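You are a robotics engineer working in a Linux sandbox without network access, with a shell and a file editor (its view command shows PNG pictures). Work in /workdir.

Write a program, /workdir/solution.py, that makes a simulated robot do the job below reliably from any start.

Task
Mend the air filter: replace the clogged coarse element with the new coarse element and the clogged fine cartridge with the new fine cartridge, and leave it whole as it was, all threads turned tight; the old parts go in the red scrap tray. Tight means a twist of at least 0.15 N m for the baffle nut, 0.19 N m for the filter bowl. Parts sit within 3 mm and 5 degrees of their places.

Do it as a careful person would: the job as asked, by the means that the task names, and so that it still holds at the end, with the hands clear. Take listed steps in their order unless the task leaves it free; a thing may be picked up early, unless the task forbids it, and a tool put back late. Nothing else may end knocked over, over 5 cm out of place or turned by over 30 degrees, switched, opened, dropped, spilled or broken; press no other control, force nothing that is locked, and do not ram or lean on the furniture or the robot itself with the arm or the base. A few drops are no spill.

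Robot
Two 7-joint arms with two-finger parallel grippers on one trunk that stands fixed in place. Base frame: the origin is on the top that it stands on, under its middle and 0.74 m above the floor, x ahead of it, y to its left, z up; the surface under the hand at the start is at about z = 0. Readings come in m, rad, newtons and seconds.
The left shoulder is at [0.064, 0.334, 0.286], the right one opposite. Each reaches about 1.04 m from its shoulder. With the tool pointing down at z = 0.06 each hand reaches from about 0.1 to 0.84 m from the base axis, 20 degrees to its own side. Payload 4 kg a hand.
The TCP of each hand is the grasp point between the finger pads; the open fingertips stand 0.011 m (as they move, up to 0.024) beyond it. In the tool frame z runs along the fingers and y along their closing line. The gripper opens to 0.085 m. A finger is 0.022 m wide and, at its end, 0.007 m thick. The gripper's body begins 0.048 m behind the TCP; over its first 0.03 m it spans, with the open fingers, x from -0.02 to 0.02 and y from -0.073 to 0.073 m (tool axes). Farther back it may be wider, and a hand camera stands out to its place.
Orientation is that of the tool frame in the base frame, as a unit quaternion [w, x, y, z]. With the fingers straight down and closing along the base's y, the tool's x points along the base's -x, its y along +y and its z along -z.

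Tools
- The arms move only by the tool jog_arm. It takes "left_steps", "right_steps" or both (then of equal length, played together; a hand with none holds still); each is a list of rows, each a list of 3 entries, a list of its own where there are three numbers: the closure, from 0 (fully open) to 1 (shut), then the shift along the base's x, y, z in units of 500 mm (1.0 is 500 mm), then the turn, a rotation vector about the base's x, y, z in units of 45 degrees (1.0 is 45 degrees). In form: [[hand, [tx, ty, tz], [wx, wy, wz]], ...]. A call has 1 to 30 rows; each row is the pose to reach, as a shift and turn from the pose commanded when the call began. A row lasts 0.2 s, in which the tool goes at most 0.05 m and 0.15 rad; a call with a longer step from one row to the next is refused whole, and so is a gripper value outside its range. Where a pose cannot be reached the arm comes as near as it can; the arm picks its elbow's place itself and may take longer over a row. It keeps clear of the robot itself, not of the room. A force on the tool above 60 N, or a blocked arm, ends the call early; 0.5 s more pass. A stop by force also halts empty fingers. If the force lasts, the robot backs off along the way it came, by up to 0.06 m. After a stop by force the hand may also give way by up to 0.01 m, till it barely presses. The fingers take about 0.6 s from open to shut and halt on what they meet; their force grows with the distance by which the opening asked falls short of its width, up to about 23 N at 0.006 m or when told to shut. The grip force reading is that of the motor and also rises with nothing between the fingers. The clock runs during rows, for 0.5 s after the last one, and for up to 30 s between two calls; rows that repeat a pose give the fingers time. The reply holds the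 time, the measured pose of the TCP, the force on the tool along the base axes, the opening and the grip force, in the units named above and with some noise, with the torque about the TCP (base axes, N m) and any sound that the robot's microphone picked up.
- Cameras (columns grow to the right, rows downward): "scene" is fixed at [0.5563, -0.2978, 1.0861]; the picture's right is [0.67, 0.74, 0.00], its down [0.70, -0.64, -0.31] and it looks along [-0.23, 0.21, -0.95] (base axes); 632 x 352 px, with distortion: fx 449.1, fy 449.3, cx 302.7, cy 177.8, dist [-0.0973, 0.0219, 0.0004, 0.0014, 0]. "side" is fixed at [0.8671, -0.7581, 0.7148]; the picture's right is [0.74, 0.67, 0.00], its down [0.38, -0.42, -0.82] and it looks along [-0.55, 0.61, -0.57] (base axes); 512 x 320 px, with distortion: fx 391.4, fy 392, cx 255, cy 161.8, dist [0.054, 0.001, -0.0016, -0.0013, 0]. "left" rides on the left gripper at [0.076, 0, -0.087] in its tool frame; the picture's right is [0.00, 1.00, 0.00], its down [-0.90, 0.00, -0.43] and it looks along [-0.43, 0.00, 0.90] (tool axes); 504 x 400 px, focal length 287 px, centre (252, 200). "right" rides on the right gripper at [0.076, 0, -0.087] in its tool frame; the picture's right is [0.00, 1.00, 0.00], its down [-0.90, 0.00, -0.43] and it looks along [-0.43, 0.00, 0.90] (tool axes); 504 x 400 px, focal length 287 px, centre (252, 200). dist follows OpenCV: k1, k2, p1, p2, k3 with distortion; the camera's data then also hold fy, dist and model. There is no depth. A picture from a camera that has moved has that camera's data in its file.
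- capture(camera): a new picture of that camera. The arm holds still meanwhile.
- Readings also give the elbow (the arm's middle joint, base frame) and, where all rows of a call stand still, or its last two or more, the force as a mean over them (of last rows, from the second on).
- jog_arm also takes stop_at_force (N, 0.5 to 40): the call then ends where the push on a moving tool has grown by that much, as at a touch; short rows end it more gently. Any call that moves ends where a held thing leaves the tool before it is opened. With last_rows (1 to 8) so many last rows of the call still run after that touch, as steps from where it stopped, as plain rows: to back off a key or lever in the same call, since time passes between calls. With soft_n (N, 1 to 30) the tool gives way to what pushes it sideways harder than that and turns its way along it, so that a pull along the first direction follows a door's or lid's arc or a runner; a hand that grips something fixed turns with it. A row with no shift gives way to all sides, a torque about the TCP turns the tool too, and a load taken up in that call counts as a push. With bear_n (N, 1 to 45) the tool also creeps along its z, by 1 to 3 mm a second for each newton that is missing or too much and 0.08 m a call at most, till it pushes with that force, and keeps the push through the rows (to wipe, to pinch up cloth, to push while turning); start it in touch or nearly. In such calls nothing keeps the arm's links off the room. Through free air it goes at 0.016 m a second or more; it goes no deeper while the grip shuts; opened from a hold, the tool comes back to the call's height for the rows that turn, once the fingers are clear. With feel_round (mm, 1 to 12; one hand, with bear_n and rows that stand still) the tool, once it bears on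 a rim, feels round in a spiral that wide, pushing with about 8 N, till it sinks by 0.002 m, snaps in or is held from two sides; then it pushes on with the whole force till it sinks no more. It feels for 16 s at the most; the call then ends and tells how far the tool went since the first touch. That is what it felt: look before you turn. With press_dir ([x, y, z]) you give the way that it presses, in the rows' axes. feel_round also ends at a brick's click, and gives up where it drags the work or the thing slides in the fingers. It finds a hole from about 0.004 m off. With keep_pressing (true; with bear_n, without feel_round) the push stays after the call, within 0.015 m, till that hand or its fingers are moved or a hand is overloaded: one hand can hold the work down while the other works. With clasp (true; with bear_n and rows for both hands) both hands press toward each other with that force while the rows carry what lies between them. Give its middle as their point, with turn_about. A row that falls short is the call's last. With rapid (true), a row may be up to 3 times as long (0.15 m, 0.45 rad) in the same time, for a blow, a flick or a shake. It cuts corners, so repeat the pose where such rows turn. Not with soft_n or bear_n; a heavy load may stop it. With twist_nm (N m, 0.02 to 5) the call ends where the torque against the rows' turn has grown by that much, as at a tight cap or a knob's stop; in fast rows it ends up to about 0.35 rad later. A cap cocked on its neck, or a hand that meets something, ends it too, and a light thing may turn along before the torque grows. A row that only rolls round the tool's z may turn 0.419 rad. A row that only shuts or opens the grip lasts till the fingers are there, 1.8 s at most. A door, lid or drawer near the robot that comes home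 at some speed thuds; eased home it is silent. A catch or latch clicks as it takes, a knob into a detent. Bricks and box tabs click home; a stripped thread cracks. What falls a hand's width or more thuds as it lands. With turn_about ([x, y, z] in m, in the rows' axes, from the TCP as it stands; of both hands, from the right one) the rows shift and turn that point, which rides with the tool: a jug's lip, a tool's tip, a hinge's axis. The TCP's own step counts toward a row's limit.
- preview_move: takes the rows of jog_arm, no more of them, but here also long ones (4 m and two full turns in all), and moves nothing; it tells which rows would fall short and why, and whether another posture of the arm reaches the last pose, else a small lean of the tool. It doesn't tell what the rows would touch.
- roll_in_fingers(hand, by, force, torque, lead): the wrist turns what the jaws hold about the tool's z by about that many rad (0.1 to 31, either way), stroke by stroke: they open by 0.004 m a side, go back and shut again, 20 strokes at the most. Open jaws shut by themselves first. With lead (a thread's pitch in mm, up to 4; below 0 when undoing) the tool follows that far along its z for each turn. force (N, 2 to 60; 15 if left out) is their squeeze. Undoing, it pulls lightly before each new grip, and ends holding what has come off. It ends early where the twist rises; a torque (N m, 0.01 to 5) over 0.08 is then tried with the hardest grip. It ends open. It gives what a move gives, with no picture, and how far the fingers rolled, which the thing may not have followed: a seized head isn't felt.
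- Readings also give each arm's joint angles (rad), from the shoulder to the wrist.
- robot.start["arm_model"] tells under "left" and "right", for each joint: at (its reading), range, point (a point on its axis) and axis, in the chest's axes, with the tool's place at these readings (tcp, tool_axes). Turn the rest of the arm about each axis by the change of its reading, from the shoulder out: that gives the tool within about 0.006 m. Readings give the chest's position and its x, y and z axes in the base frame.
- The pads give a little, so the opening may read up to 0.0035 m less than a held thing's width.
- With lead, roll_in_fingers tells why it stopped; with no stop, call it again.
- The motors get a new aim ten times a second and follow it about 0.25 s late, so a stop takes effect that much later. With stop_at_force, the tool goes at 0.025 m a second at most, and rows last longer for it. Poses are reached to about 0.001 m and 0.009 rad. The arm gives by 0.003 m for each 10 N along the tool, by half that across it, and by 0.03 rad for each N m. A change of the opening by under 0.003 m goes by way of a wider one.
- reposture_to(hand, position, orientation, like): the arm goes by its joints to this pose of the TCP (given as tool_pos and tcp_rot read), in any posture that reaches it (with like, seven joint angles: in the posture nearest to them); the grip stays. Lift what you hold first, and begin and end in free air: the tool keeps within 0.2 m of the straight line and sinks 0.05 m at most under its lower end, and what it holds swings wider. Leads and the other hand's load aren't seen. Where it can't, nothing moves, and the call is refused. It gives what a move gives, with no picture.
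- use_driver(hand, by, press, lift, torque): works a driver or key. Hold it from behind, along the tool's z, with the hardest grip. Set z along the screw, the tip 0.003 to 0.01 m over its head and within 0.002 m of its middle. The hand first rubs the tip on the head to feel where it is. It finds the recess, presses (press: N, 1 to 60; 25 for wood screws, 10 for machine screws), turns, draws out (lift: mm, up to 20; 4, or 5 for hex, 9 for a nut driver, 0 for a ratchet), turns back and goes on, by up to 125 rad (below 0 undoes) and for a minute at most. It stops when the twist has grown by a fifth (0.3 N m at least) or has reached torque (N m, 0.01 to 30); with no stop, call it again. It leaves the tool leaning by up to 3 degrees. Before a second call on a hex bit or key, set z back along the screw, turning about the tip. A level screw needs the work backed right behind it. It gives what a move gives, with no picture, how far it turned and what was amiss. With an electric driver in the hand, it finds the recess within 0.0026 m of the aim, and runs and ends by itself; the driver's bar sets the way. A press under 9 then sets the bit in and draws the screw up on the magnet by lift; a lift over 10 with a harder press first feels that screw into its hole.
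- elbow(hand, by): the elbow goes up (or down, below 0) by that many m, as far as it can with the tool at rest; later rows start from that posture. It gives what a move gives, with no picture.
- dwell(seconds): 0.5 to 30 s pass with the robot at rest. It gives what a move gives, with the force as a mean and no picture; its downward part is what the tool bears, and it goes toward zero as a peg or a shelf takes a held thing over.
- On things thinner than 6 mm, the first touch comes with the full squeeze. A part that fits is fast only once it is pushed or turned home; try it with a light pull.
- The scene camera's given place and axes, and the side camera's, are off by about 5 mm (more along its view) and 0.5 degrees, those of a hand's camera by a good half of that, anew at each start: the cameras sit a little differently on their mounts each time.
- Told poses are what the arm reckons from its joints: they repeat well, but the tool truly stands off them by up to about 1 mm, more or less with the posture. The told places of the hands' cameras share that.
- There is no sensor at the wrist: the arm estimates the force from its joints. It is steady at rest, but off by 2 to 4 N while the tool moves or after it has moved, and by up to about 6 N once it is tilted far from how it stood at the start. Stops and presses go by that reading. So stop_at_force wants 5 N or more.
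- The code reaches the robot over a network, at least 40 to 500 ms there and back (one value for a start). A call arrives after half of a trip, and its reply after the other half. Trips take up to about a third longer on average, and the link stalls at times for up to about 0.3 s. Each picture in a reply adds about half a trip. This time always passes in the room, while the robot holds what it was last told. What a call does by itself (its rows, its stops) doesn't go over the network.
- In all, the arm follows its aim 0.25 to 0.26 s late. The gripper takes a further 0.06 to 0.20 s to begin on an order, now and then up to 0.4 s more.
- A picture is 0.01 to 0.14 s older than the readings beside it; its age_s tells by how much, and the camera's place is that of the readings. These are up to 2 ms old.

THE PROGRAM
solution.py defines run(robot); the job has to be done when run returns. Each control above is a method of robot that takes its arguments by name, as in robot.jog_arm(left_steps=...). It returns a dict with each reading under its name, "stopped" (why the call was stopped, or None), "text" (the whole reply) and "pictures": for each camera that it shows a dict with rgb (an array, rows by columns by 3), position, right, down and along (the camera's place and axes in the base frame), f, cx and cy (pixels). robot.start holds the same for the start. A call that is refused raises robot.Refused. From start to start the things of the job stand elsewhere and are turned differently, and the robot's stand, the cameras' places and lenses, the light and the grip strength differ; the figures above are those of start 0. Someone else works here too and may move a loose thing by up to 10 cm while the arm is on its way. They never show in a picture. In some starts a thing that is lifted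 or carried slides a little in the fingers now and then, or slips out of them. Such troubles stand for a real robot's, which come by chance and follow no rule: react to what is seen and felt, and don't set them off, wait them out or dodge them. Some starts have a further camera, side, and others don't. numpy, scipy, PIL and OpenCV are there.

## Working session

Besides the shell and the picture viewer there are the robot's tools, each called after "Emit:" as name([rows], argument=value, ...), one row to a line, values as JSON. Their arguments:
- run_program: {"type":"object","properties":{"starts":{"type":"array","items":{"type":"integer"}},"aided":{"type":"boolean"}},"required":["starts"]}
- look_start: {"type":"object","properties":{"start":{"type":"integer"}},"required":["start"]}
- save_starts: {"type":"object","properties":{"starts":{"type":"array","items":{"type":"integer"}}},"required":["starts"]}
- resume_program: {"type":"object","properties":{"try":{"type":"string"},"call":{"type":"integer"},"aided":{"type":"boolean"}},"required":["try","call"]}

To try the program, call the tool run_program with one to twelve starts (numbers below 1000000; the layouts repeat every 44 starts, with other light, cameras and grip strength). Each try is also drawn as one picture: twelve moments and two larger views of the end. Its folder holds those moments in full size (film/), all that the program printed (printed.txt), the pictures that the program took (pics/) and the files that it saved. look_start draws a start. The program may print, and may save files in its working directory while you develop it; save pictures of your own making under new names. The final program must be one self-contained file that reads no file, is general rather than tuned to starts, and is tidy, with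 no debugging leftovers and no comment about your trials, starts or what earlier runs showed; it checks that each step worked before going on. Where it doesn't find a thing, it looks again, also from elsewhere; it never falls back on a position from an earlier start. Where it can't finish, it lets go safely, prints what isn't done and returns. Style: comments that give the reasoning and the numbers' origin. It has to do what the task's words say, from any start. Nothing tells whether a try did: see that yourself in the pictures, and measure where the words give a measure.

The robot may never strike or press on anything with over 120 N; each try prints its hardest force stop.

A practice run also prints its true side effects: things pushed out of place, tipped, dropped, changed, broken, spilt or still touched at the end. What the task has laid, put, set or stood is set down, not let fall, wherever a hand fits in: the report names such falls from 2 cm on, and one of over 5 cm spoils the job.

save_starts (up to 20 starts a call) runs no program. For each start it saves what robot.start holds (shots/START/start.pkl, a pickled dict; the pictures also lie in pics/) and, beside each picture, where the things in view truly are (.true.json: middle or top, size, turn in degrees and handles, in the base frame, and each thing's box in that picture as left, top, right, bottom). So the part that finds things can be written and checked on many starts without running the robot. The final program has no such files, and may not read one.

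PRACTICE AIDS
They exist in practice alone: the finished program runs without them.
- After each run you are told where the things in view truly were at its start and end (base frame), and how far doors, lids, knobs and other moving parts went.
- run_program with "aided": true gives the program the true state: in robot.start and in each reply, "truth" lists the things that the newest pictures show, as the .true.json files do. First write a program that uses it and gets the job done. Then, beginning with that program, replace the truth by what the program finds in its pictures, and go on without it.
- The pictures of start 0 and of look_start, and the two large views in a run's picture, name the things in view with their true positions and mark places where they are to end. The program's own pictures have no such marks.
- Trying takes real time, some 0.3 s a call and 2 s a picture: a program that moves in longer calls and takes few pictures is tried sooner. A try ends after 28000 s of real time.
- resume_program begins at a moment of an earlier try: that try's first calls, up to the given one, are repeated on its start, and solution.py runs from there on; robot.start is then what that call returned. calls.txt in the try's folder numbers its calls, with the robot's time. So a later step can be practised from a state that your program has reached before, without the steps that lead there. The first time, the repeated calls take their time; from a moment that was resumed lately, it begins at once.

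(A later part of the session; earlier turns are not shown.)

Emit:
run_program(starts=[4048,4049,4050,4051,4052,4053,4054,4055,4056,4057,4058,4059])

```text
start 4048: the program ran to its end; ended at 832 s after 289 calls; force stops 0; side effects: none; picture: runs/065_start4048/film.png
truly, at the start (base frame, m): new coarse element middle [0.127, 0.036, 0.017], turned 44.0 degrees; new fine cartridge middle [0.232, -0.195, 0.028], turned -66.0 degrees; baffle nut middle [0.318, -0.1, 0.102], turned 0.0 degrees; filter bowl middle [0.318, -0.1, 0.109], turned 0.0 degrees; filter bowl middle [0.422, -0.1, 0.109], turned 0.0 degrees; clogged coarse element middle [0.318, -0.1, 0.079], turned 0.0 degrees; clogged fine cartridge middle [0.422, -0.1, 0.09], turned 0.0 degrees; red scrap tray top [0.63, -0.095, 0.004], turned 0.0 degrees; filter leaflet middle [0.405, 0.147, 0.133], turned -6.0 degrees
truly, at the end (base frame, m): new coarse element middle [0.318, -0.1, 0.079], turned 0.0 degrees; new fine cartridge middle [0.422, -0.1, 0.09], turned -113.0 degrees; baffle nut middle [0.318, -0.1, 0.102], turned 17.0 degrees; filter bowl middle [0.318, -0.1, 0.109], turned -32.0 degrees; filter bowl middle [0.422, -0.1, 0.109], turned 138.0 degrees; clogged coarse element middle [0.611, -0.093, 0.021], turned -11.0 degrees; clogged fine cartridge middle [0.672, -0.094, 0.032], turned -68.0 degrees; red scrap tray top [0.63, -0.095, 0.004], turned 0.0 degrees; filter leaflet middle [0.405, 0.147, 0.133], turned -6.0 degrees; red scrap tray middle [0.63, -0.095, 0.018], turned 0.0 degrees
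Both inserts are replaced, all threads are tight, the old parts are scrapped.

start 4049: the program ran to its end; ended at 906 s after 319 calls; force stops 0; side effects: none; picture: runs/065_start4049/film.png
truly, at the start (base frame, m): new coarse element middle [0.09, 0.148, 0.017], turned -34.0 degrees; new fine cartridge middle [0.107, 0.258, 0.028], turned 112.0 degrees; baffle nut middle [0.2, -0.018, 0.102], turned -90.0 degrees; filter bowl middle [0.2, -0.018, 0.109], turned -90.0 degrees; filter bowl middle [0.2, -0.122, 0.109], turned -90.0 degrees; clogged coarse element middle [0.2, -0.018, 0.079], turned -90.0 degrees; clogged fine cartridge middle [0.2, -0.122, 0.09], turned -90.0 degrees; red scrap tray top [0.205, -0.33, 0.004], turned -90.0 degrees; filter leaflet middle [0.488, -0.097, 0.133], turned -87.0 degrees; red scrap tray middle [0.205, -0.33, 0.018], turned -90.0 degrees
truly, at the end (base frame, m): new coarse element middle [0.2, -0.018, 0.079], turned -57.0 degrees; new fine cartridge middle [0.2, -0.122, 0.09], turned 60.0 degrees; baffle nut middle [0.2, -0.018, 0.102], turned 7.0 degrees; filter bowl middle [0.2, -0.018, 0.109], turned 11.0 degrees; filter bowl middle [0.2, -0.122, 0.109], turned 112.0 degrees; clogged coarse element middle [0.207, -0.313, 0.021], turned -101.0 degrees; clogged fine cartridge middle [0.205, -0.371, 0.032], turned -146.0 degrees; red scrap tray top [0.205, -0.33, 0.004], turned -90.0 degrees; filter leaflet middle [0.488, -0.097, 0.133], turned -87.0 degrees; red scrap tray middle [0.205, -0.33, 0.018], turned -90.0 degrees
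Both inserts are replaced, all threads are tight, the old parts are scrapped.

start 4050: the program ran to its end; ended at 818 s after 296 calls; force stops 0; side effects: none; picture: runs/065_start4050/film.png
truly, at the start (base frame, m): new coarse element middle [0.3, 0.085, 0.017], turned -27.0 degrees; new fine cartridge middle [0.148, 0.262, 0.028], turned -126.0 degrees; baffle nut middle [0.2, 0.082, 0.102], turned -90.0 degrees; filter bowl middle [0.2, 0.082, 0.109], turned -90.0 degrees; filter bowl middle [0.2, -0.022, 0.109], turned -90.0 degrees; clogged coarse element middle [0.2, 0.082, 0.079], turned -90.0 degrees; clogged fine cartridge middle [0.2, -0.022, 0.09], turned -90.0 degrees; red scrap tray top [0.205, -0.23, 0.004], turned -90.0 degrees; filter leaflet middle [0.512, -0.007, 0.133], turned -83.0 degrees
truly, at the end (base frame, m): new coarse element middle [0.2, 0.081, 0.079], turned -41.0 degrees; new fine cartridge middle [0.201, -0.022, 0.09], turned -107.0 degrees; baffle nut middle [0.2, 0.082, 0.102], turned -91.0 degrees; filter bowl middle [0.2, 0.082, 0.109], turned -88.0 degrees; filter bowl middle [0.2, -0.022, 0.109], turned 3.0 degrees; clogged coarse element middle [0.22, -0.209, 0.021], turned 158.0 degrees; clogged fine cartridge middle [0.201, -0.179, 0.032], turned -90.0 degrees; red scrap tray top [0.205, -0.23, 0.004], turned -90.0 degrees; filter leaflet middle [0.512, -0.007, 0.133], turned -83.0 degrees; red scrap tray middle [0.205, -0.23, 0.018], turned -90.0 degrees
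Setback: the fingers shut to 0.000 m, not on the new element
Both inserts are replaced, all threads are tight, the old parts are scrapped.

start 4051: the program ran to its end; ended at 843 s after 300 calls; force stops 0; side effects: none; picture: runs/065_start4051/film.png
truly, at the start (base frame, m): new coarse element middle [0.284, 0.215, 0.017], turned 7.0 degrees; new fine cartridge middle [0.196, 0.144, 0.028], turned -71.0 degrees; baffle nut middle [0.2, -0.018, 0.102], turned -90.0 degrees; filter bowl middle [0.2, -0.018, 0.109], turned -90.0 degrees; filter bowl middle [0.2, -0.122, 0.109], turned -90.0 degrees; clogged coarse element middle [0.2, -0.018, 0.079], turned -90.0 degrees; clogged fine cartridge middle [0.2, -0.122, 0.09], turned -90.0 degrees; red scrap tray top [0.205, -0.33, 0.004], turned -90.0 degrees; filter leaflet middle [0.489, -0.104, 0.133], turned -103.0 degrees; red scrap tray middle [0.205, -0.33, 0.018], turned -90.0 degrees
truly, at the end (base frame, m): new coarse element middle [0.201, -0.018, 0.079], turned -81.0 degrees; new fine cartridge middle [0.2, -0.122, 0.09], turned -158.0 degrees; baffle nut middle [0.2, -0.018, 0.102], turned -164.0 degrees; filter bowl middle [0.2, -0.018, 0.109], turned -72.0 degrees; filter bowl middle [0.2, -0.122, 0.109], turned -57.0 degrees; clogged coarse element middle [0.206, -0.306, 0.021], turned -101.0 degrees; clogged fine cartridge middle [0.208, -0.365, 0.032], turned -157.0 degrees; red scrap tray top [0.205, -0.33, 0.004], turned -90.0 degrees; filter leaflet middle [0.489, -0.104, 0.133], turned -103.0 degrees; red scrap tray middle [0.205, -0.33, 0.018], turned -90.0 degrees
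Both inserts are replaced, all threads are tight, the old parts are scrapped.

start 4052: the program ran to its end; ended at 810 s after 268 calls; force stops 0; side effects: none; picture: runs/065_start4052/film.png
truly, at the start (base frame, m): new coarse element middle [0.103, 0.139, 0.017], turned 14.0 degrees; new fine cartridge middle [0.203, 0.284, 0.028], turned -131.0 degrees; baffle nut middle [0.2, 0.132, 0.102], turned -90.0 degrees; filter bowl middle [0.2, 0.132, 0.109], turned -90.0 degrees; filter bowl middle [0.2, 0.028, 0.109], turned -90.0 degrees; clogged coarse element middle [0.2, 0.132, 0.079], turned -90.0 degrees; clogged fine cartridge middle [0.2, 0.028, 0.09], turned -90.0 degrees; red scrap tray top [0.205, -0.18, 0.004], turned -90.0 degrees; filter leaflet middle [0.5, 0.216, 0.133], turned -94.0 degrees; red scrap tray middle [0.205, -0.18, 0.018], turned -90.0 degrees; parts bin middle [0.6, 0.54, 0.063], turned -87.0 degrees
truly, at the end (base frame, m): new coarse element middle [0.2, 0.133, 0.079], turned 1.0 degrees; new fine cartridge middle [0.201, 0.028, 0.09], turned -130.0 degrees; baffle nut middle [0.2, 0.132, 0.102], turned -67.0 degrees; filter bowl middle [0.2, 0.132, 0.109], turned 54.0 degrees; filter bowl middle [0.2, 0.028, 0.109], turned 91.0 degrees; clogged coarse element middle [0.204, -0.129, 0.021], turned -90.0 degrees; clogged fine cartridge middle [0.239, -0.164, 0.032], turned -169.0 degrees; red scrap tray top [0.205, -0.18, 0.004], turned -90.0 degrees; filter leaflet middle [0.5, 0.216, 0.133], turned -94.0 degrees; red scrap tray middle [0.205, -0.18, 0.018], turned -90.0 degrees
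Both inserts are replaced, all threads are tight, the old parts are scrapped.

start 4053: the program ran to its end; ended at 753 s after 270 calls; force stops 0; side effects: none; picture: runs/065_start4053/film.png
truly, at the start (base frame, m): new coarse element middle [0.1, -0.225, 0.017], turned -110.0 degrees; new fine cartridge middle [0.318, 0.043, 0.028], turned 80.0 degrees; baffle nut middle [0.318, -0.1, 0.102], turned 0.0 degrees; filter bowl middle [0.318, -0.1, 0.109], turned 0.0 degrees; filter bowl middle [0.422, -0.1, 0.109], turned 0.0 degrees; clogged coarse element middle [0.318, -0.1, 0.079], turned 0.0 degrees; clogged fine cartridge middle [0.422, -0.1, 0.09], turned 0.0 degrees; red scrap tray top [0.63, -0.095, 0.004], turned 0.0 degrees; red scrap tray middle [0.63, -0.095, 0.018], turned 0.0 degrees; filter leaflet middle [0.37, 0.248, 0.133], turned 13.0 degrees
truly, at the end (base frame, m): new coarse element middle [0.319, -0.1, 0.079], turned -130.0 degrees; new fine cartridge middle [0.422, -0.1, 0.09], turned 69.0 degrees; baffle nut middle [0.318, -0.1, 0.102], turned 73.0 degrees; filter bowl middle [0.318, -0.1, 0.109], turned -34.0 degrees; filter bowl middle [0.422, -0.1, 0.109], turned 143.0 degrees; clogged coarse element middle [0.61, -0.092, 0.021], turned -11.0 degrees; clogged fine cartridge middle [0.668, -0.091, 0.032], turned -79.0 degrees; red scrap tray top [0.63, -0.095, 0.004], turned 0.0 degrees; filter leaflet middle [0.37, 0.248, 0.133], turned 13.0 degrees; red scrap tray middle [0.63, -0.095, 0.018], turned 0.0 degrees
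Both inserts are replaced, all threads are tight, the old parts are scrapped.

start 4054: the program ran to its end; ended at 816 s after 272 calls; force stops 0; side effects: none; picture: runs/065_start4054/film.png
truly, at the start (base frame, m): new coarse element middle [0.196, 0.358, 0.017], turned 126.0 degrees; new fine cartridge middle [0.166, 0.246, 0.028], turned 106.0 degrees; baffle nut middle [0.15, 0.132, 0.102], turned -90.0 degrees; filter bowl middle [0.15, 0.132, 0.109], turned -90.0 degrees; filter bowl middle [0.15, 0.028, 0.109], turned -90.0 degrees; clogged coarse element middle [0.15, 0.132, 0.079], turned -90.0 degrees; clogged fine cartridge middle [0.15, 0.028, 0.09], turned -90.0 degrees; red scrap tray top [0.155, -0.18, 0.004], turned -90.0 degrees; parts bin middle [0.55, 0.54, 0.063], turned -87.0 degrees; filter leaflet middle [0.456, 0.125, 0.133], turned -82.0 degrees
truly, at the end (base frame, m): new coarse element middle [0.15, 0.133, 0.079], turned -164.0 degrees; new fine cartridge middle [0.15, 0.028, 0.09], turned 94.0 degrees; baffle nut middle [0.15, 0.132, 0.102], turned -127.0 degrees; filter bowl middle [0.15, 0.132, 0.109], turned 46.0 degrees; filter bowl middle [0.15, 0.028, 0.109], turned 25.0 degrees; clogged coarse element middle [0.151, -0.15, 0.021], turned -124.0 degrees; clogged fine cartridge middle [0.18, -0.16, 0.032], turned 170.0 degrees; red scrap tray top [0.155, -0.18, 0.004], turned -90.0 degrees; filter leaflet middle [0.456, 0.125, 0.133], turned -82.0 degrees; red scrap tray middle [0.155, -0.18, 0.018], turned -90.0 degrees
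Both inserts are replaced, all threads are tight, the old parts are scrapped.

start 4055: the program ran to its end; ended at 939 s after 312 calls; force stops 0; side effects: none; picture: runs/065_start4055/film.png
truly, at the start (base frame, m): new coarse element middle [0.184, -0.017, 0.017], turned 53.0 degrees; new fine cartridge middle [0.04, -0.166, 0.028], turned -70.0 degrees; baffle nut middle [0.318, -0.1, 0.102], turned 0.0 degrees; filter bowl middle [0.318, -0.1, 0.109], turned 0.0 degrees; filter bowl middle [0.422, -0.1, 0.109], turned 0.0 degrees; clogged coarse element middle [0.318, -0.1, 0.079], turned 0.0 degrees; clogged fine cartridge middle [0.422, -0.1, 0.09], turned 0.0 degrees; red scrap tray top [0.63, -0.095, 0.004], turned 0.0 degrees; filter leaflet middle [0.452, 0.125, 0.133], turned -9.0 degrees; red scrap tray middle [0.63, -0.095, 0.018], turned 0.0 degrees
truly, at the end (base frame, m): new coarse element middle [0.318, -0.101, 0.079], turned 55.0 degrees; new fine cartridge middle [0.422, -0.1, 0.09], turned -142.0 degrees; baffle nut middle [0.318, -0.1, 0.102], turned 78.0 degrees; filter bowl middle [0.318, -0.1, 0.109], turned 14.0 degrees; filter bowl middle [0.422, -0.1, 0.109], turned 127.0 degrees; clogged coarse element middle [0.61, -0.095, 0.021], turned -10.0 degrees; clogged fine cartridge middle [0.668, -0.092, 0.032], turned -67.0 degrees; red scrap tray top [0.63, -0.095, 0.004], turned 0.0 degrees; filter leaflet middle [0.452, 0.125, 0.133], turned -9.0 degrees; red scrap tray middle [0.63, -0.095, 0.018], turned 0.0 degrees
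Both inserts are replaced, all threads are tight, the old parts are scrapped.

start 4056: the program ran to its end; ended at 850 s after 268 calls; force stops 0; side effects: none; picture: runs/065_start4056/film.png
truly, at the start (base frame, m): new coarse element middle [0.281, 0.034, 0.017], turned 154.0 degrees; new fine cartridge middle [0.198, 0.247, 0.028], turned -96.0 degrees; baffle nut middle [0.15, 0.132, 0.102], turned -90.0 degrees; filter bowl middle [0.15, 0.132, 0.109], turned -90.0 degrees; filter bowl middle [0.15, 0.028, 0.109], turned -90.0 degrees; clogged coarse element middle [0.15, 0.132, 0.079], turned -90.0 degrees; clogged fine cartridge middle [0.15, 0.028, 0.09], turned -90.0 degrees; red scrap tray top [0.155, -0.18, 0.004], turned -90.0 degrees; filter leaflet middle [0.478, 0.042, 0.133], turned -82.0 degrees; parts bin middle [0.55, 0.54, 0.063], turned -87.0 degrees
truly, at the end (base frame, m): new coarse element middle [0.15, 0.132, 0.079], turned 153.0 degrees; new fine cartridge middle [0.15, 0.028, 0.09], turned -45.0 degrees; baffle nut middle [0.15, 0.132, 0.102], turned -100.0 degrees; filter bowl middle [0.15, 0.132, 0.109], turned 56.0 degrees; filter bowl middle [0.15, 0.028, 0.109], turned 55.0 degrees; clogged coarse element middle [0.155, -0.147, 0.021], turned -125.0 degrees; clogged fine cartridge middle [0.181, -0.161, 0.032], turned 157.0 degrees; red scrap tray top [0.155, -0.18, 0.004], turned -90.0 degrees; filter leaflet middle [0.478, 0.042, 0.133], turned -82.0 degrees; red scrap tray middle [0.155, -0.18, 0.018], turned -90.0 degrees
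Setback: the fingers shut to 0.000 m, not on the baffle nut
Both inserts are replaced, all threads are tight, the old parts are scrapped.

start 4057: the program ran to its end; ended at 776 s after 277 calls; force stops 0; side effects: none; picture: runs/065_start4057/film.png
truly, at the start (base frame, m): new coarse element middle [0.213, 0.015, 0.017], turned -92.0 degrees; new fine cartridge middle [0.268, -0.226, 0.028], turned -82.0 degrees; baffle nut middle [0.318, -0.1, 0.102], turned 0.0 degrees; filter bowl middle [0.318, -0.1, 0.109], turned 0.0 degrees; filter bowl middle [0.422, -0.1, 0.109], turned 0.0 degrees; clogged coarse element middle [0.318, -0.1, 0.079], turned 0.0 degrees; clogged fine cartridge middle [0.422, -0.1, 0.09], turned 0.0 degrees; red scrap tray top [0.63, -0.095, 0.004], turned 0.0 degrees; filter leaflet middle [0.489, 0.127, 0.133], turned -2.0 degrees; red scrap tray middle [0.63, -0.095, 0.018], turned 0.0 degrees
truly, at the end (base frame, m): new coarse element middle [0.317, -0.1, 0.079], turned -149.0 degrees; new fine cartridge middle [0.423, -0.1, 0.09], turned -88.0 degrees; baffle nut middle [0.318, -0.1, 0.102], turned 50.0 degrees; filter bowl middle [0.318, -0.1, 0.109], turned 12.0 degrees; filter bowl middle [0.422, -0.1, 0.109], turned -176.0 degrees; clogged coarse element middle [0.608, -0.094, 0.021], turned -11.0 degrees; clogged fine cartridge middle [0.668, -0.093, 0.032], turned -90.0 degrees; red scrap tray top [0.63, -0.095, 0.004], turned 0.0 degrees; filter leaflet middle [0.489, 0.127, 0.133], turned -2.0 degrees; red scrap tray middle [0.63, -0.095, 0.018], turned 0.0 degrees
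Both inserts are replaced, all threads are tight, the old parts are scrapped.

start 4058: the program ran to its end; ended at 791 s after 266 calls; force stops 0; side effects: none; picture: runs/065_start4058/film.png
truly, at the start (base frame, m): new coarse element middle [0.105, 0.089, 0.017], turned -35.0 degrees; new fine cartridge middle [0.003, 0.146, 0.028], turned 89.0 degrees; baffle nut middle [0.2, 0.082, 0.102], turned -90.0 degrees; filter bowl middle [0.2, 0.082, 0.109], turned -90.0 degrees; filter bowl middle [0.2, -0.022, 0.109], turned -90.0 degrees; clogged coarse element middle [0.2, 0.082, 0.079], turned -90.0 degrees; clogged fine cartridge middle [0.2, -0.022, 0.09], turned -90.0 degrees; red scrap tray top [0.205, -0.23, 0.004], turned -90.0 degrees; filter leaflet middle [0.49, -0.062, 0.133], turned -102.0 degrees; red scrap tray middle [0.205, -0.23, 0.018], turned -90.0 degrees
truly, at the end (base frame, m): new coarse element middle [0.2, 0.082, 0.079], turned 50.0 degrees; new fine cartridge middle [0.2, -0.021, 0.09], turned 67.0 degrees; baffle nut middle [0.2, 0.082, 0.102], turned -78.0 degrees; filter bowl middle [0.2, 0.082, 0.109], turned 57.0 degrees; filter bowl middle [0.2, -0.022, 0.109], turned 46.0 degrees; clogged coarse element middle [0.219, -0.211, 0.021], turned -168.0 degrees; clogged fine cartridge middle [0.21, -0.178, 0.032], turned -79.0 degrees; red scrap tray top [0.205, -0.23, 0.004], turned -90.0 degrees; filter leaflet middle [0.49, -0.062, 0.133], turned -102.0 degrees; red scrap tray middle [0.205, -0.23, 0.018], turned -90.0 degrees
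Both inserts are replaced, all threads are tight, the old parts are scrapped.

start 4059: the program ran to its end; ended at 939 s after 340 calls; force stops 0; side effects: none; picture: runs/065_start4059/film.png
truly, at the start (base frame, m): new coarse element middle [0.497, -0.24, 0.017], turned 164.0 degrees; new fine cartridge middle [0.111, -0.045, 0.028], turned -153.0 degrees; baffle nut middle [0.318, -0.1, 0.102], turned 0.0 degrees; filter bowl middle [0.318, -0.1, 0.109], turned 0.0 degrees; filter bowl middle [0.422, -0.1, 0.109], turned 0.0 degrees; clogged coarse element middle [0.318, -0.1, 0.079], turned 0.0 degrees; clogged fine cartridge middle [0.422, -0.1, 0.09], turned 0.0 degrees; red scrap tray top [0.63, -0.095, 0.004], turned 0.0 degrees; filter leaflet middle [0.442, 0.173, 0.133], turned 16.0 degrees; red scrap tray middle [0.63, -0.095, 0.018], turned 0.0 degrees
truly, at the end (base frame, m): new coarse element middle [0.319, -0.1, 0.079], turned -142.0 degrees; new fine cartridge middle [0.422, -0.101, 0.09], turned -119.0 degrees; baffle nut middle [0.318, -0.1, 0.102], turned -44.0 degrees; filter bowl middle [0.318, -0.1, 0.109], turned 116.0 degrees; filter bowl middle [0.422, -0.1, 0.109], turned 143.0 degrees; clogged coarse element middle [0.609, -0.094, 0.021], turned -11.0 degrees; clogged fine cartridge middle [0.669, -0.094, 0.032], turned -80.0 degrees; red scrap tray top [0.63, -0.095, 0.004], turned 0.0 degrees; filter leaflet middle [0.442, 0.173, 0.133], turned 16.0 degrees; red scrap tray middle [0.63, -0.095, 0.018], turned 0.0 degrees
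Setback: the coarse filter's bowl slipped out of the fingers
Setback: the coarse filter's bowl slipped out of the fingers
Both inserts are replaced, all threads are tight, the old parts are scrapped.
```

View /workdir/runs/065_start4059/film.png

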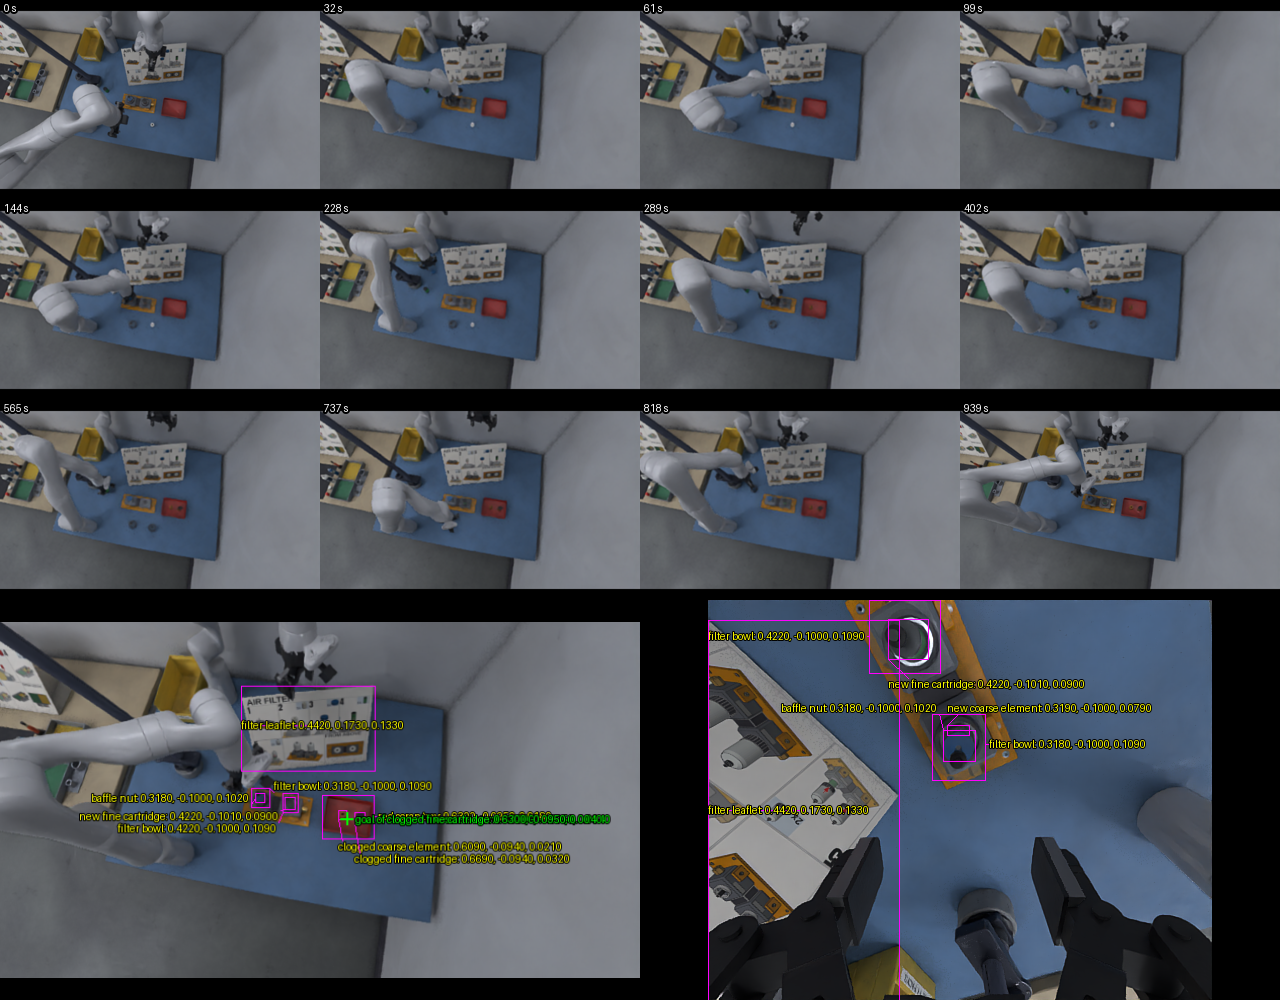

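```bash
cd /workdir && ls runs/065_start4059 runs/065_start4059/film; for s in 4059 4050 4056; do echo == $s; cat runs/065_start$s/printed.txt; done; head -c 600 runs/065_start4059/calls.txt; echo; for s in $(seq 4048 4059); do echo $s $(grep -c roll_in_fingers runs/065_start$s/calls.txt) $(grep roll_in_fingers runs/065_start$s/calls.txt | grep -o "torque[^,]*" | tr '\n' ' '); done
```

```text
runs/065_start4059:
calls.txt
film
film.png
pics
printed.txt
solution.py

runs/065_start4059/film:
00_0s.png
01_32s.png
02_61s.png
03_99s.png
04_144s.png
05_228s.png
06_289s.png
07_402s.png
08_565s.png
09_737s.png
10_818s.png
11_939s.png
== 4059
Setback: the coarse filter's bowl slipped out of the fingers
Setback: the coarse filter's bowl slipped out of the fingers
Both inserts are replaced, all threads are tight, the old parts are scrapped.
== 4050
Setback: the fingers shut to 0.000 m, not on the new element
Both inserts are replaced, all threads are tight, the old parts are scrapped.
== 4056
Setback: the fingers shut to 0.000 m, not on the baffle nut
Both inserts are replaced, all threads are tight, the old parts are scrapped.
1 0.1 s capture
2 0.5 s capture
3 0.7 s capture
4 1.1 s capture
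5 7.4 s jog_arm
6 12.4 s jog_arm
7 14.2 s jog_arm
8 17.7 s reposture_to
9 21.2 s reposture_to
10 24.7 s reposture_to
11 25.6 s jog_arm
12 25.8 s capture
13 26.1 s capture
14 26.4 s capture
15 28.4 s jog_arm
16 32.3 s jog_arm
17 34.0 s jog_arm
18 38.1 s jog_arm
19 42.3 s jog_arm
20 45.8 s jog_arm
21 53.6 s jog_arm
22 61.1 s jog_arm
23 68.7 s jog_arm
24 76.3 s jog_arm
25 79.9 s jog_arm
26 82.7 s reposture_to
27 85.1 s reposture_to
28 86.6 s reposture_to
29 87.7 s jog_arm
30 88.0 s capture
31 89.2 s jog_arm
32 92.8 s jog_arm
33 94.1 
4048 4
4049 3
4050 4
4051 5
4052 3
4053 3
4054 3
4055 3
4056 4
4057 3
4058 3
4059 3
```

Emit:
run_program(starts=[4060,4061,4062,4063,4108,4065,4110,4067,4068,4069,4070,4071])

```text
start 4060: the program ran to its end; ended at 830 s after 310 calls; force stops 0; side effects: none; picture: runs/066_start4060/film.png
truly, at the start (base frame, m): new coarse element middle [0.064, -0.225, 0.017], turned 0.0 degrees; new fine cartridge middle [0.144, 0.057, 0.028], turned 134.0 degrees; baffle nut middle [0.318, -0.1, 0.102], turned 0.0 degrees; filter bowl middle [0.318, -0.1, 0.109], turned 0.0 degrees; filter bowl middle [0.422, -0.1, 0.109], turned 0.0 degrees; clogged coarse element middle [0.318, -0.1, 0.079], turned 0.0 degrees; clogged fine cartridge middle [0.422, -0.1, 0.09], turned 0.0 degrees; red scrap tray top [0.63, -0.095, 0.004], turned 0.0 degrees; filter leaflet middle [0.45, 0.112, 0.133], turned -8.0 degrees; red scrap tray middle [0.63, -0.095, 0.018], turned 0.0 degrees
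truly, at the end (base frame, m): new coarse element middle [0.319, -0.1, 0.079], turned -31.0 degrees; new fine cartridge middle [0.422, -0.099, 0.09], turned 54.0 degrees; baffle nut middle [0.318, -0.1, 0.102], turned 2.0 degrees; filter bowl middle [0.318, -0.1, 0.109], turned 19.0 degrees; filter bowl middle [0.422, -0.1, 0.109], turned 127.0 degrees; clogged coarse element middle [0.611, -0.093, 0.021], turned -10.0 degrees; clogged fine cartridge middle [0.671, -0.094, 0.032], turned -68.0 degrees; red scrap tray top [0.63, -0.095, 0.004], turned 0.0 degrees; filter leaflet middle [0.45, 0.112, 0.133], turned -8.0 degrees; red scrap tray middle [0.63, -0.095, 0.018], turned 0.0 degrees
Setback: the new element slipped out of the fingers
Both inserts are replaced, all threads are tight, the old parts are scrapped.

start 4061: the program ran to its end; ended at 863 s after 262 calls; force stops 0; side effects: none; picture: runs/066_start4061/film.png
truly, at the start (base frame, m): new coarse element middle [0.151, 0.211, 0.017], turned -123.0 degrees; new fine cartridge middle [0.296, 0.027, 0.028], turned -175.0 degrees; baffle nut middle [0.2, 0.082, 0.102], turned -90.0 degrees; filter bowl middle [0.2, 0.082, 0.109], turned -90.0 degrees; filter bowl middle [0.2, -0.022, 0.109], turned -90.0 degrees; clogged coarse element middle [0.2, 0.082, 0.079], turned -90.0 degrees; clogged fine cartridge middle [0.2, -0.022, 0.09], turned -90.0 degrees; red scrap tray top [0.205, -0.23, 0.004], turned -90.0 degrees; filter leaflet middle [0.481, -0.05, 0.133], turned -78.0 degrees
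truly, at the end (base frame, m): new coarse element middle [0.2, 0.082, 0.079], turned -70.0 degrees; new fine cartridge middle [0.2, -0.022, 0.09], turned -175.0 degrees; baffle nut middle [0.2, 0.082, 0.102], turned -159.0 degrees; filter bowl middle [0.2, 0.082, 0.109], turned 92.0 degrees; filter bowl middle [0.2, -0.022, 0.109], turned 60.0 degrees; clogged coarse element middle [0.219, -0.21, 0.021], turned 168.0 degrees; clogged fine cartridge middle [0.206, -0.177, 0.032], turned -77.0 degrees; red scrap tray top [0.205, -0.23, 0.004], turned -90.0 degrees; filter leaflet middle [0.481, -0.05, 0.133], turned -78.0 degrees; red scrap tray middle [0.205, -0.23, 0.018], turned -90.0 degrees
Both inserts are replaced, all threads are tight, the old parts are scrapped.

start 4062: the program ran to its end; ended at 830 s after 276 calls; force stops 0; side effects: none; picture: runs/066_start4062/film.png
truly, at the start (base frame, m): new coarse element middle [0.153, 0.011, 0.017], turned 113.0 degrees; new fine cartridge middle [0.116, -0.094, 0.028], turned 46.0 degrees; baffle nut middle [0.318, -0.1, 0.102], turned 0.0 degrees; filter bowl middle [0.318, -0.1, 0.109], turned 0.0 degrees; filter bowl middle [0.422, -0.1, 0.109], turned 0.0 degrees; clogged coarse element middle [0.318, -0.1, 0.079], turned 0.0 degrees; clogged fine cartridge middle [0.422, -0.1, 0.09], turned 0.0 degrees; red scrap tray top [0.63, -0.095, 0.004], turned 0.0 degrees; filter leaflet middle [0.471, 0.151, 0.133], turned 14.0 degrees; red scrap tray middle [0.63, -0.095, 0.018], turned 0.0 degrees
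truly, at the end (base frame, m): new coarse element middle [0.318, -0.1, 0.079], turned 67.0 degrees; new fine cartridge middle [0.423, -0.1, 0.09], turned -14.0 degrees; baffle nut middle [0.318, -0.1, 0.102], turned -18.0 degrees; filter bowl middle [0.318, -0.1, 0.109], turned 23.0 degrees; filter bowl middle [0.422, -0.1, 0.109], turned 127.0 degrees; clogged coarse element middle [0.608, -0.095, 0.021], turned -11.0 degrees; clogged fine cartridge middle [0.667, -0.093, 0.032], turned -68.0 degrees; red scrap tray top [0.63, -0.095, 0.004], turned 0.0 degrees; filter leaflet middle [0.471, 0.151, 0.133], turned 14.0 degrees; red scrap tray middle [0.63, -0.095, 0.018], turned 0.0 degrees
Both inserts are replaced, all threads are tight, the old parts are scrapped.

start 4063: the program ran to its end; ended at 822 s after 300 calls; force stops 0; side effects: none; picture: runs/066_start4063/film.png
truly, at the start (base frame, m): new coarse element middle [0.229, 0.331, 0.017], turned 14.0 degrees; new fine cartridge middle [0.097, 0.096, 0.028], turned -141.0 degrees; baffle nut middle [0.2, 0.132, 0.102], turned -90.0 degrees; filter bowl middle [0.2, 0.132, 0.109], turned -90.0 degrees; filter bowl middle [0.2, 0.028, 0.109], turned -90.0 degrees; clogged fine cartridge middle [0.2, 0.028, 0.09], turned -90.0 degrees; red scrap tray top [0.205, -0.18, 0.004], turned -90.0 degrees; filter leaflet middle [0.499, 0.182, 0.133], turned -86.0 degrees; red scrap tray middle [0.205, -0.18, 0.018], turned -90.0 degrees
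truly, at the end (base frame, m): new coarse element middle [0.201, 0.132, 0.079], turned 28.0 degrees; new fine cartridge middle [0.2, 0.027, 0.09], turned -130.0 degrees; baffle nut middle [0.2, 0.132, 0.102], turned -97.0 degrees; filter bowl middle [0.2, 0.132, 0.109], turned -8.0 degrees; filter bowl middle [0.2, 0.028, 0.109], turned -72.0 degrees; clogged coarse element middle [0.222, -0.141, 0.021], turned -123.0 degrees; clogged fine cartridge middle [0.2, -0.203, 0.032], turned -155.0 degrees; red scrap tray top [0.205, -0.18, 0.004], turned -90.0 degrees; filter leaflet middle [0.499, 0.182, 0.133], turned -86.0 degrees; red scrap tray middle [0.205, -0.18, 0.018], turned -90.0 degrees
Setback: the new element slipped out of the fingers
Setback: the fine filter's bowl slipped out of the fingers
Both inserts are replaced, all threads are tight, the old parts are scrapped.

start 4108: the program ran to its end; ended at 890 s after 324 calls; force stops 0; side effects: none; picture: runs/066_start4108/film.png
truly, at the start (base frame, m): new coarse element middle [0.259, -0.229, 0.017], turned 135.0 degrees; new fine cartridge middle [0.262, -0.388, 0.028], turned -74.0 degrees; baffle nut middle [0.15, -0.232, 0.102], turned 90.0 degrees; filter bowl middle [0.15, -0.232, 0.109], turned 90.0 degrees; filter bowl middle [0.15, -0.128, 0.109], turned 90.0 degrees; clogged coarse element middle [0.15, -0.232, 0.079], turned 90.0 degrees; clogged fine cartridge middle [0.15, -0.128, 0.09], turned 90.0 degrees; red scrap tray top [0.145, 0.08, 0.004], turned 90.0 degrees; red scrap tray middle [0.145, 0.08, 0.018], turned 90.0 degrees
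truly, at the end (base frame, m): new coarse element middle [0.15, -0.233, 0.079], turned 125.0 degrees; new fine cartridge middle [0.15, -0.128, 0.09], turned 60.0 degrees; baffle nut middle [0.15, -0.232, 0.102], turned -141.0 degrees; filter bowl middle [0.15, -0.232, 0.109], turned -100.0 degrees; filter bowl middle [0.15, -0.128, 0.109], turned 146.0 degrees; clogged coarse element middle [0.146, 0.061, 0.021], turned 45.0 degrees; clogged fine cartridge middle [0.109, 0.084, 0.032], turned 124.0 degrees; red scrap tray top [0.145, 0.08, 0.004], turned 90.0 degrees; filter leaflet middle [-0.13, -0.298, 0.133], turned 83.0 degrees; red scrap tray middle [0.145, 0.08, 0.018], turned 90.0 degrees
Setback: the right arm has no free way to [0.32 0.16 0.11]
Both inserts are replaced, all threads are tight, the old parts are scrapped.

start 4065: the program ran to its end; ended at 753 s after 258 calls; force stops 0; side effects: none; picture: runs/066_start4065/film.png
truly, at the start (base frame, m): new coarse element middle [0.31, -0.228, 0.017], turned 171.0 degrees; new fine cartridge middle [0.16, -0.065, 0.028], turned -152.0 degrees; baffle nut middle [0.318, -0.1, 0.102], turned 0.0 degrees; filter bowl middle [0.318, -0.1, 0.109], turned 0.0 degrees; filter bowl middle [0.422, -0.1, 0.109], turned 0.0 degrees; clogged coarse element middle [0.318, -0.1, 0.079], turned 0.0 degrees; clogged fine cartridge middle [0.422, -0.1, 0.09], turned 0.0 degrees; red scrap tray top [0.63, -0.095, 0.004], turned 0.0 degrees; filter leaflet middle [0.466, 0.179, 0.133], turned 0.0 degrees
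truly, at the end (base frame, m): new coarse element middle [0.318, -0.1, 0.079], turned 128.0 degrees; new fine cartridge middle [0.422, -0.1, 0.09], turned -164.0 degrees; baffle nut middle [0.318, -0.1, 0.102], turned 63.0 degrees; filter bowl middle [0.318, -0.1, 0.109], turned 9.0 degrees; filter bowl middle [0.422, -0.1, 0.109], turned 135.0 degrees; clogged coarse element middle [0.612, -0.096, 0.021], turned -11.0 degrees; clogged fine cartridge middle [0.67, -0.094, 0.032], turned -67.0 degrees; red scrap tray top [0.63, -0.095, 0.004], turned 0.0 degrees; filter leaflet middle [0.466, 0.179, 0.133], turned 0.0 degrees; red scrap tray middle [0.63, -0.095, 0.018], turned 0.0 degrees
Both inserts are replaced, all threads are tight, the old parts are scrapped.

start 4110: the program ran to its end; ended at 909 s after 305 calls; force stops 0; side effects: none; picture: runs/066_start4110/film.png
truly, at the start (base frame, m): new coarse element middle [0.379, -0.149, 0.017], turned 79.0 degrees; new fine cartridge middle [0.104, 0.184, 0.028], turned -83.0 degrees; baffle nut middle [0.2, -0.118, 0.102], turned -90.0 degrees; filter bowl middle [0.2, -0.118, 0.109], turned -90.0 degrees; filter bowl middle [0.2, -0.222, 0.109], turned -90.0 degrees; clogged coarse element middle [0.2, -0.118, 0.079], turned -90.0 degrees; clogged fine cartridge middle [0.2, -0.222, 0.09], turned -90.0 degrees; red scrap tray top [0.205, -0.43, 0.004], turned -90.0 degrees; filter leaflet middle [0.524, -0.088, 0.133], turned -95.0 degrees; red scrap tray middle [0.205, -0.43, 0.018], turned -90.0 degrees
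truly, at the end (base frame, m): new coarse element middle [0.2, -0.117, 0.079], turned 54.0 degrees; new fine cartridge middle [0.2, -0.222, 0.09], turned -101.0 degrees; baffle nut middle [0.2, -0.118, 0.102], turned 2.0 degrees; filter bowl middle [0.2, -0.118, 0.109], turned -12.0 degrees; filter bowl middle [0.2, -0.222, 0.109], turned 41.0 degrees; clogged coarse element middle [0.211, -0.37, 0.021], turned -146.0 degrees; clogged fine cartridge middle [0.209, -0.42, 0.032], turned -146.0 degrees; red scrap tray top [0.205, -0.43, 0.004], turned -90.0 degrees; filter leaflet middle [0.524, -0.088, 0.133], turned -95.0 degrees; red scrap tray middle [0.205, -0.43, 0.018], turned -90.0 degrees
Both inserts are replaced, all threads are tight, the old parts are scrapped.

start 4067: the program ran to its end; ended at 1320 s after 580 calls; force stops 0; side effects: fl coarse on the floor; picture: runs/066_start4067/film.png
truly, at the start (base frame, m): new coarse element middle [0.102, -0.23, 0.017], turned 138.0 degrees; new fine cartridge middle [0.158, 0.182, 0.028], turned 166.0 degrees; baffle nut middle [0.2, -0.118, 0.102], turned -90.0 degrees; filter bowl middle [0.2, -0.118, 0.109], turned -90.0 degrees; filter bowl middle [0.2, -0.222, 0.109], turned -90.0 degrees; clogged coarse element middle [0.2, -0.118, 0.079], turned -90.0 degrees; clogged fine cartridge middle [0.2, -0.222, 0.09], turned -90.0 degrees; red scrap tray top [0.205, -0.43, 0.004], turned -90.0 degrees; filter leaflet middle [0.476, -0.159, 0.133], turned -103.0 degrees; red scrap tray middle [0.205, -0.43, 0.018], turned -90.0 degrees
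truly, at the end (base frame, m): new coarse element middle [-0.767, -0.699, -0.727], turned -21.0 degrees; new fine cartridge middle [0.158, 0.182, 0.028], turned 166.0 degrees; baffle nut middle [-0.005, -0.181, 0.007], turned 7.0 degrees; filter bowl middle [0.197, 0.025, 0.047], turned 82.0 degrees; filter bowl middle [0.2, -0.222, 0.109], turned -90.0 degrees; clogged coarse element middle [0.218, -0.45, 0.021], turned -136.0 degrees; clogged fine cartridge middle [0.2, -0.222, 0.09], turned -90.0 degrees; red scrap tray top [0.205, -0.43, 0.004], turned -90.0 degrees; filter leaflet middle [0.492, -0.161, 0.133], turned -103.0 degrees
Setback: the left arm has no free way to [ 0.19 -0.37  0.1 ]
Setback: the new element slipped out of the fingers
Setback: no hand can get at the new element
Setback: the fingers shut to 0.000 m, not on the new element
Setback: the fingers shut to 0.000 m, not on the new element
Setback: no hand can get at the new element
Setback: the fingers shut to 0.003 m, not on the new element
Setback: the fingers shut to 0.000 m, not on the new element
Setback: the new element is nowhere to be seen
Setback: the fingers shut to 0.006 m, not on the new element
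Setback: no hand can get at the new element
Setback: the fingers shut to 0.008 m, not on the new element
Setback: the new element is nowhere to be seen
Not done: fit the new element; tighten the baffle nut; take off the fine filter's bowl; put the clogged cartridge in the tray; fit the new cartridge; tighten the fine filter's bowl; tighten the coarse filter's bowl.

start 4068: the program ran to its end; ended at 916 s after 307 calls; force stops 0; side effects: none; picture: runs/066_start4068/film.png
truly, at the start (base frame, m): new coarse element middle [0.12, -0.072, 0.017], turned 119.0 degrees; new fine cartridge middle [0.346, -0.211, 0.028], turned 169.0 degrees; baffle nut middle [0.318, -0.1, 0.102], turned 0.0 degrees; filter bowl middle [0.318, -0.1, 0.109], turned 0.0 degrees; filter bowl middle [0.422, -0.1, 0.109], turned 0.0 degrees; clogged coarse element middle [0.318, -0.1, 0.079], turned 0.0 degrees; clogged fine cartridge middle [0.422, -0.1, 0.09], turned 0.0 degrees; red scrap tray top [0.63, -0.095, 0.004], turned 0.0 degrees; filter leaflet middle [0.321, 0.125, 0.133], turned 0.0 degrees; red scrap tray middle [0.63, -0.095, 0.018], turned 0.0 degrees
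truly, at the end (base frame, m): new coarse element middle [0.319, -0.1, 0.079], turned 152.0 degrees; new fine cartridge middle [0.422, -0.1, 0.09], turned 84.0 degrees; baffle nut middle [0.318, -0.1, 0.102], turned 20.0 degrees; filter bowl middle [0.318, -0.1, 0.109], turned 122.0 degrees; filter bowl middle [0.422, -0.1, 0.109], turned 73.0 degrees; clogged coarse element middle [0.611, -0.098, 0.021], turned -11.0 degrees; clogged fine cartridge middle [0.666, -0.096, 0.032], turned -67.0 degrees; red scrap tray top [0.63, -0.095, 0.004], turned 0.0 degrees; filter leaflet middle [0.321, 0.125, 0.133], turned 0.0 degrees; red scrap tray middle [0.63, -0.095, 0.018], turned 0.0 degrees
Setback: the new cartridge slipped out of the fingers
Both inserts are replaced, all threads are tight, the old parts are scrapped.

start 4069: the program ran to its end; ended at 850 s after 312 calls; force stops 0; side effects: none; picture: runs/066_start4069/film.png
truly, at the start (base frame, m): new coarse element middle [0.208, -0.152, 0.017], turned -76.0 degrees; new fine cartridge middle [0.183, 0.094, 0.028], turned 155.0 degrees; baffle nut middle [0.318, -0.1, 0.102], turned 0.0 degrees; filter bowl middle [0.318, -0.1, 0.109], turned 0.0 degrees; filter bowl middle [0.422, -0.1, 0.109], turned 0.0 degrees; clogged coarse element middle [0.318, -0.1, 0.079], turned 0.0 degrees; clogged fine cartridge middle [0.422, -0.1, 0.09], turned 0.0 degrees; red scrap tray top [0.63, -0.095, 0.004], turned 0.0 degrees; filter leaflet middle [0.443, 0.083, 0.133], turned 0.0 degrees; red scrap tray middle [0.63, -0.095, 0.018], turned 0.0 degrees
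truly, at the end (base frame, m): new coarse element middle [0.319, -0.1, 0.079], turned -83.0 degrees; new fine cartridge middle [0.422, -0.101, 0.09], turned 78.0 degrees; baffle nut middle [0.318, -0.1, 0.102], turned 76.0 degrees; filter bowl middle [0.318, -0.1, 0.109], turned 69.0 degrees; filter bowl middle [0.422, -0.1, 0.109], turned 139.0 degrees; clogged coarse element middle [0.612, -0.092, 0.021], turned -11.0 degrees; clogged fine cartridge middle [0.669, -0.095, 0.032], turned -90.0 degrees; red scrap tray top [0.63, -0.095, 0.004], turned 0.0 degrees; filter leaflet middle [0.443, 0.083, 0.133], turned 0.0 degrees; red scrap tray middle [0.63, -0.095, 0.018], turned 0.0 degrees
Both inserts are replaced, all threads are tight, the old parts are scrapped.

start 4070: the program ran to its end; ended at 817 s after 278 calls; force stops 0; side effects: none; picture: runs/066_start4070/film.png
truly, at the start (base frame, m): new coarse element middle [0.118, -0.24, 0.017], turned -98.0 degrees; new fine cartridge middle [0.306, -0.238, 0.028], turned 155.0 degrees; baffle nut middle [0.318, -0.1, 0.102], turned 0.0 degrees; filter bowl middle [0.318, -0.1, 0.109], turned 0.0 degrees; filter bowl middle [0.422, -0.1, 0.109], turned 0.0 degrees; clogged coarse element middle [0.318, -0.1, 0.079], turned 0.0 degrees; clogged fine cartridge middle [0.422, -0.1, 0.09], turned 0.0 degrees; red scrap tray top [0.63, -0.095, 0.004], turned 0.0 degrees; filter leaflet middle [0.402, 0.186, 0.133], turned 8.0 degrees
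truly, at the end (base frame, m): new coarse element middle [0.318, -0.1, 0.079], turned -89.0 degrees; new fine cartridge middle [0.422, -0.101, 0.09], turned 155.0 degrees; baffle nut middle [0.318, -0.1, 0.102], turned -41.0 degrees; filter bowl middle [0.318, -0.1, 0.109], turned 115.0 degrees; filter bowl middle [0.422, -0.1, 0.109], turned 102.0 degrees; clogged coarse element middle [0.614, -0.094, 0.021], turned -11.0 degrees; clogged fine cartridge middle [0.676, -0.096, 0.032], turned -91.0 degrees; red scrap tray top [0.63, -0.095, 0.004], turned 0.0 degrees; filter leaflet middle [0.402, 0.186, 0.133], turned 8.0 degrees; red scrap tray middle [0.63, -0.095, 0.018], turned 0.0 degrees
Both inserts are replaced, all threads are tight, the old parts are scrapped.

start 4071: the program ran to its end; ended at 779 s after 272 calls; force stops 0; side effects: none; picture: runs/066_start4071/film.png
truly, at the start (base frame, m): new coarse element middle [0.066, -0.214, 0.017], turned 16.0 degrees; new fine cartridge middle [0.2, -0.052, 0.028], turned 160.0 degrees; baffle nut middle [0.318, -0.1, 0.102], turned 0.0 degrees; filter bowl middle [0.318, -0.1, 0.109], turned 0.0 degrees; filter bowl middle [0.422, -0.1, 0.109], turned 0.0 degrees; clogged coarse element middle [0.318, -0.1, 0.079], turned 0.0 degrees; clogged fine cartridge middle [0.422, -0.1, 0.09], turned 0.0 degrees; red scrap tray top [0.63, -0.095, 0.004], turned 0.0 degrees; filter leaflet middle [0.333, 0.121, 0.133], turned 7.0 degrees
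truly, at the end (base frame, m): new coarse element middle [0.317, -0.1, 0.079], turned -19.0 degrees; new fine cartridge middle [0.423, -0.1, 0.09], turned 170.0 degrees; baffle nut middle [0.318, -0.1, 0.102], turned 76.0 degrees; filter bowl middle [0.318, -0.1, 0.109], turned 57.0 degrees; filter bowl middle [0.422, -0.1, 0.109], turned 123.0 degrees; clogged coarse element middle [0.609, -0.097, 0.021], turned -11.0 degrees; clogged fine cartridge middle [0.663, -0.094, 0.032], turned -67.0 degrees; red scrap tray top [0.63, -0.095, 0.004], turned 0.0 degrees; filter leaflet middle [0.333, 0.121, 0.133], turned 7.0 degrees; red scrap tray middle [0.63, -0.095, 0.018], turned 0.0 degrees
Both inserts are replaced, all threads are tight, the old parts are scrapped.
```

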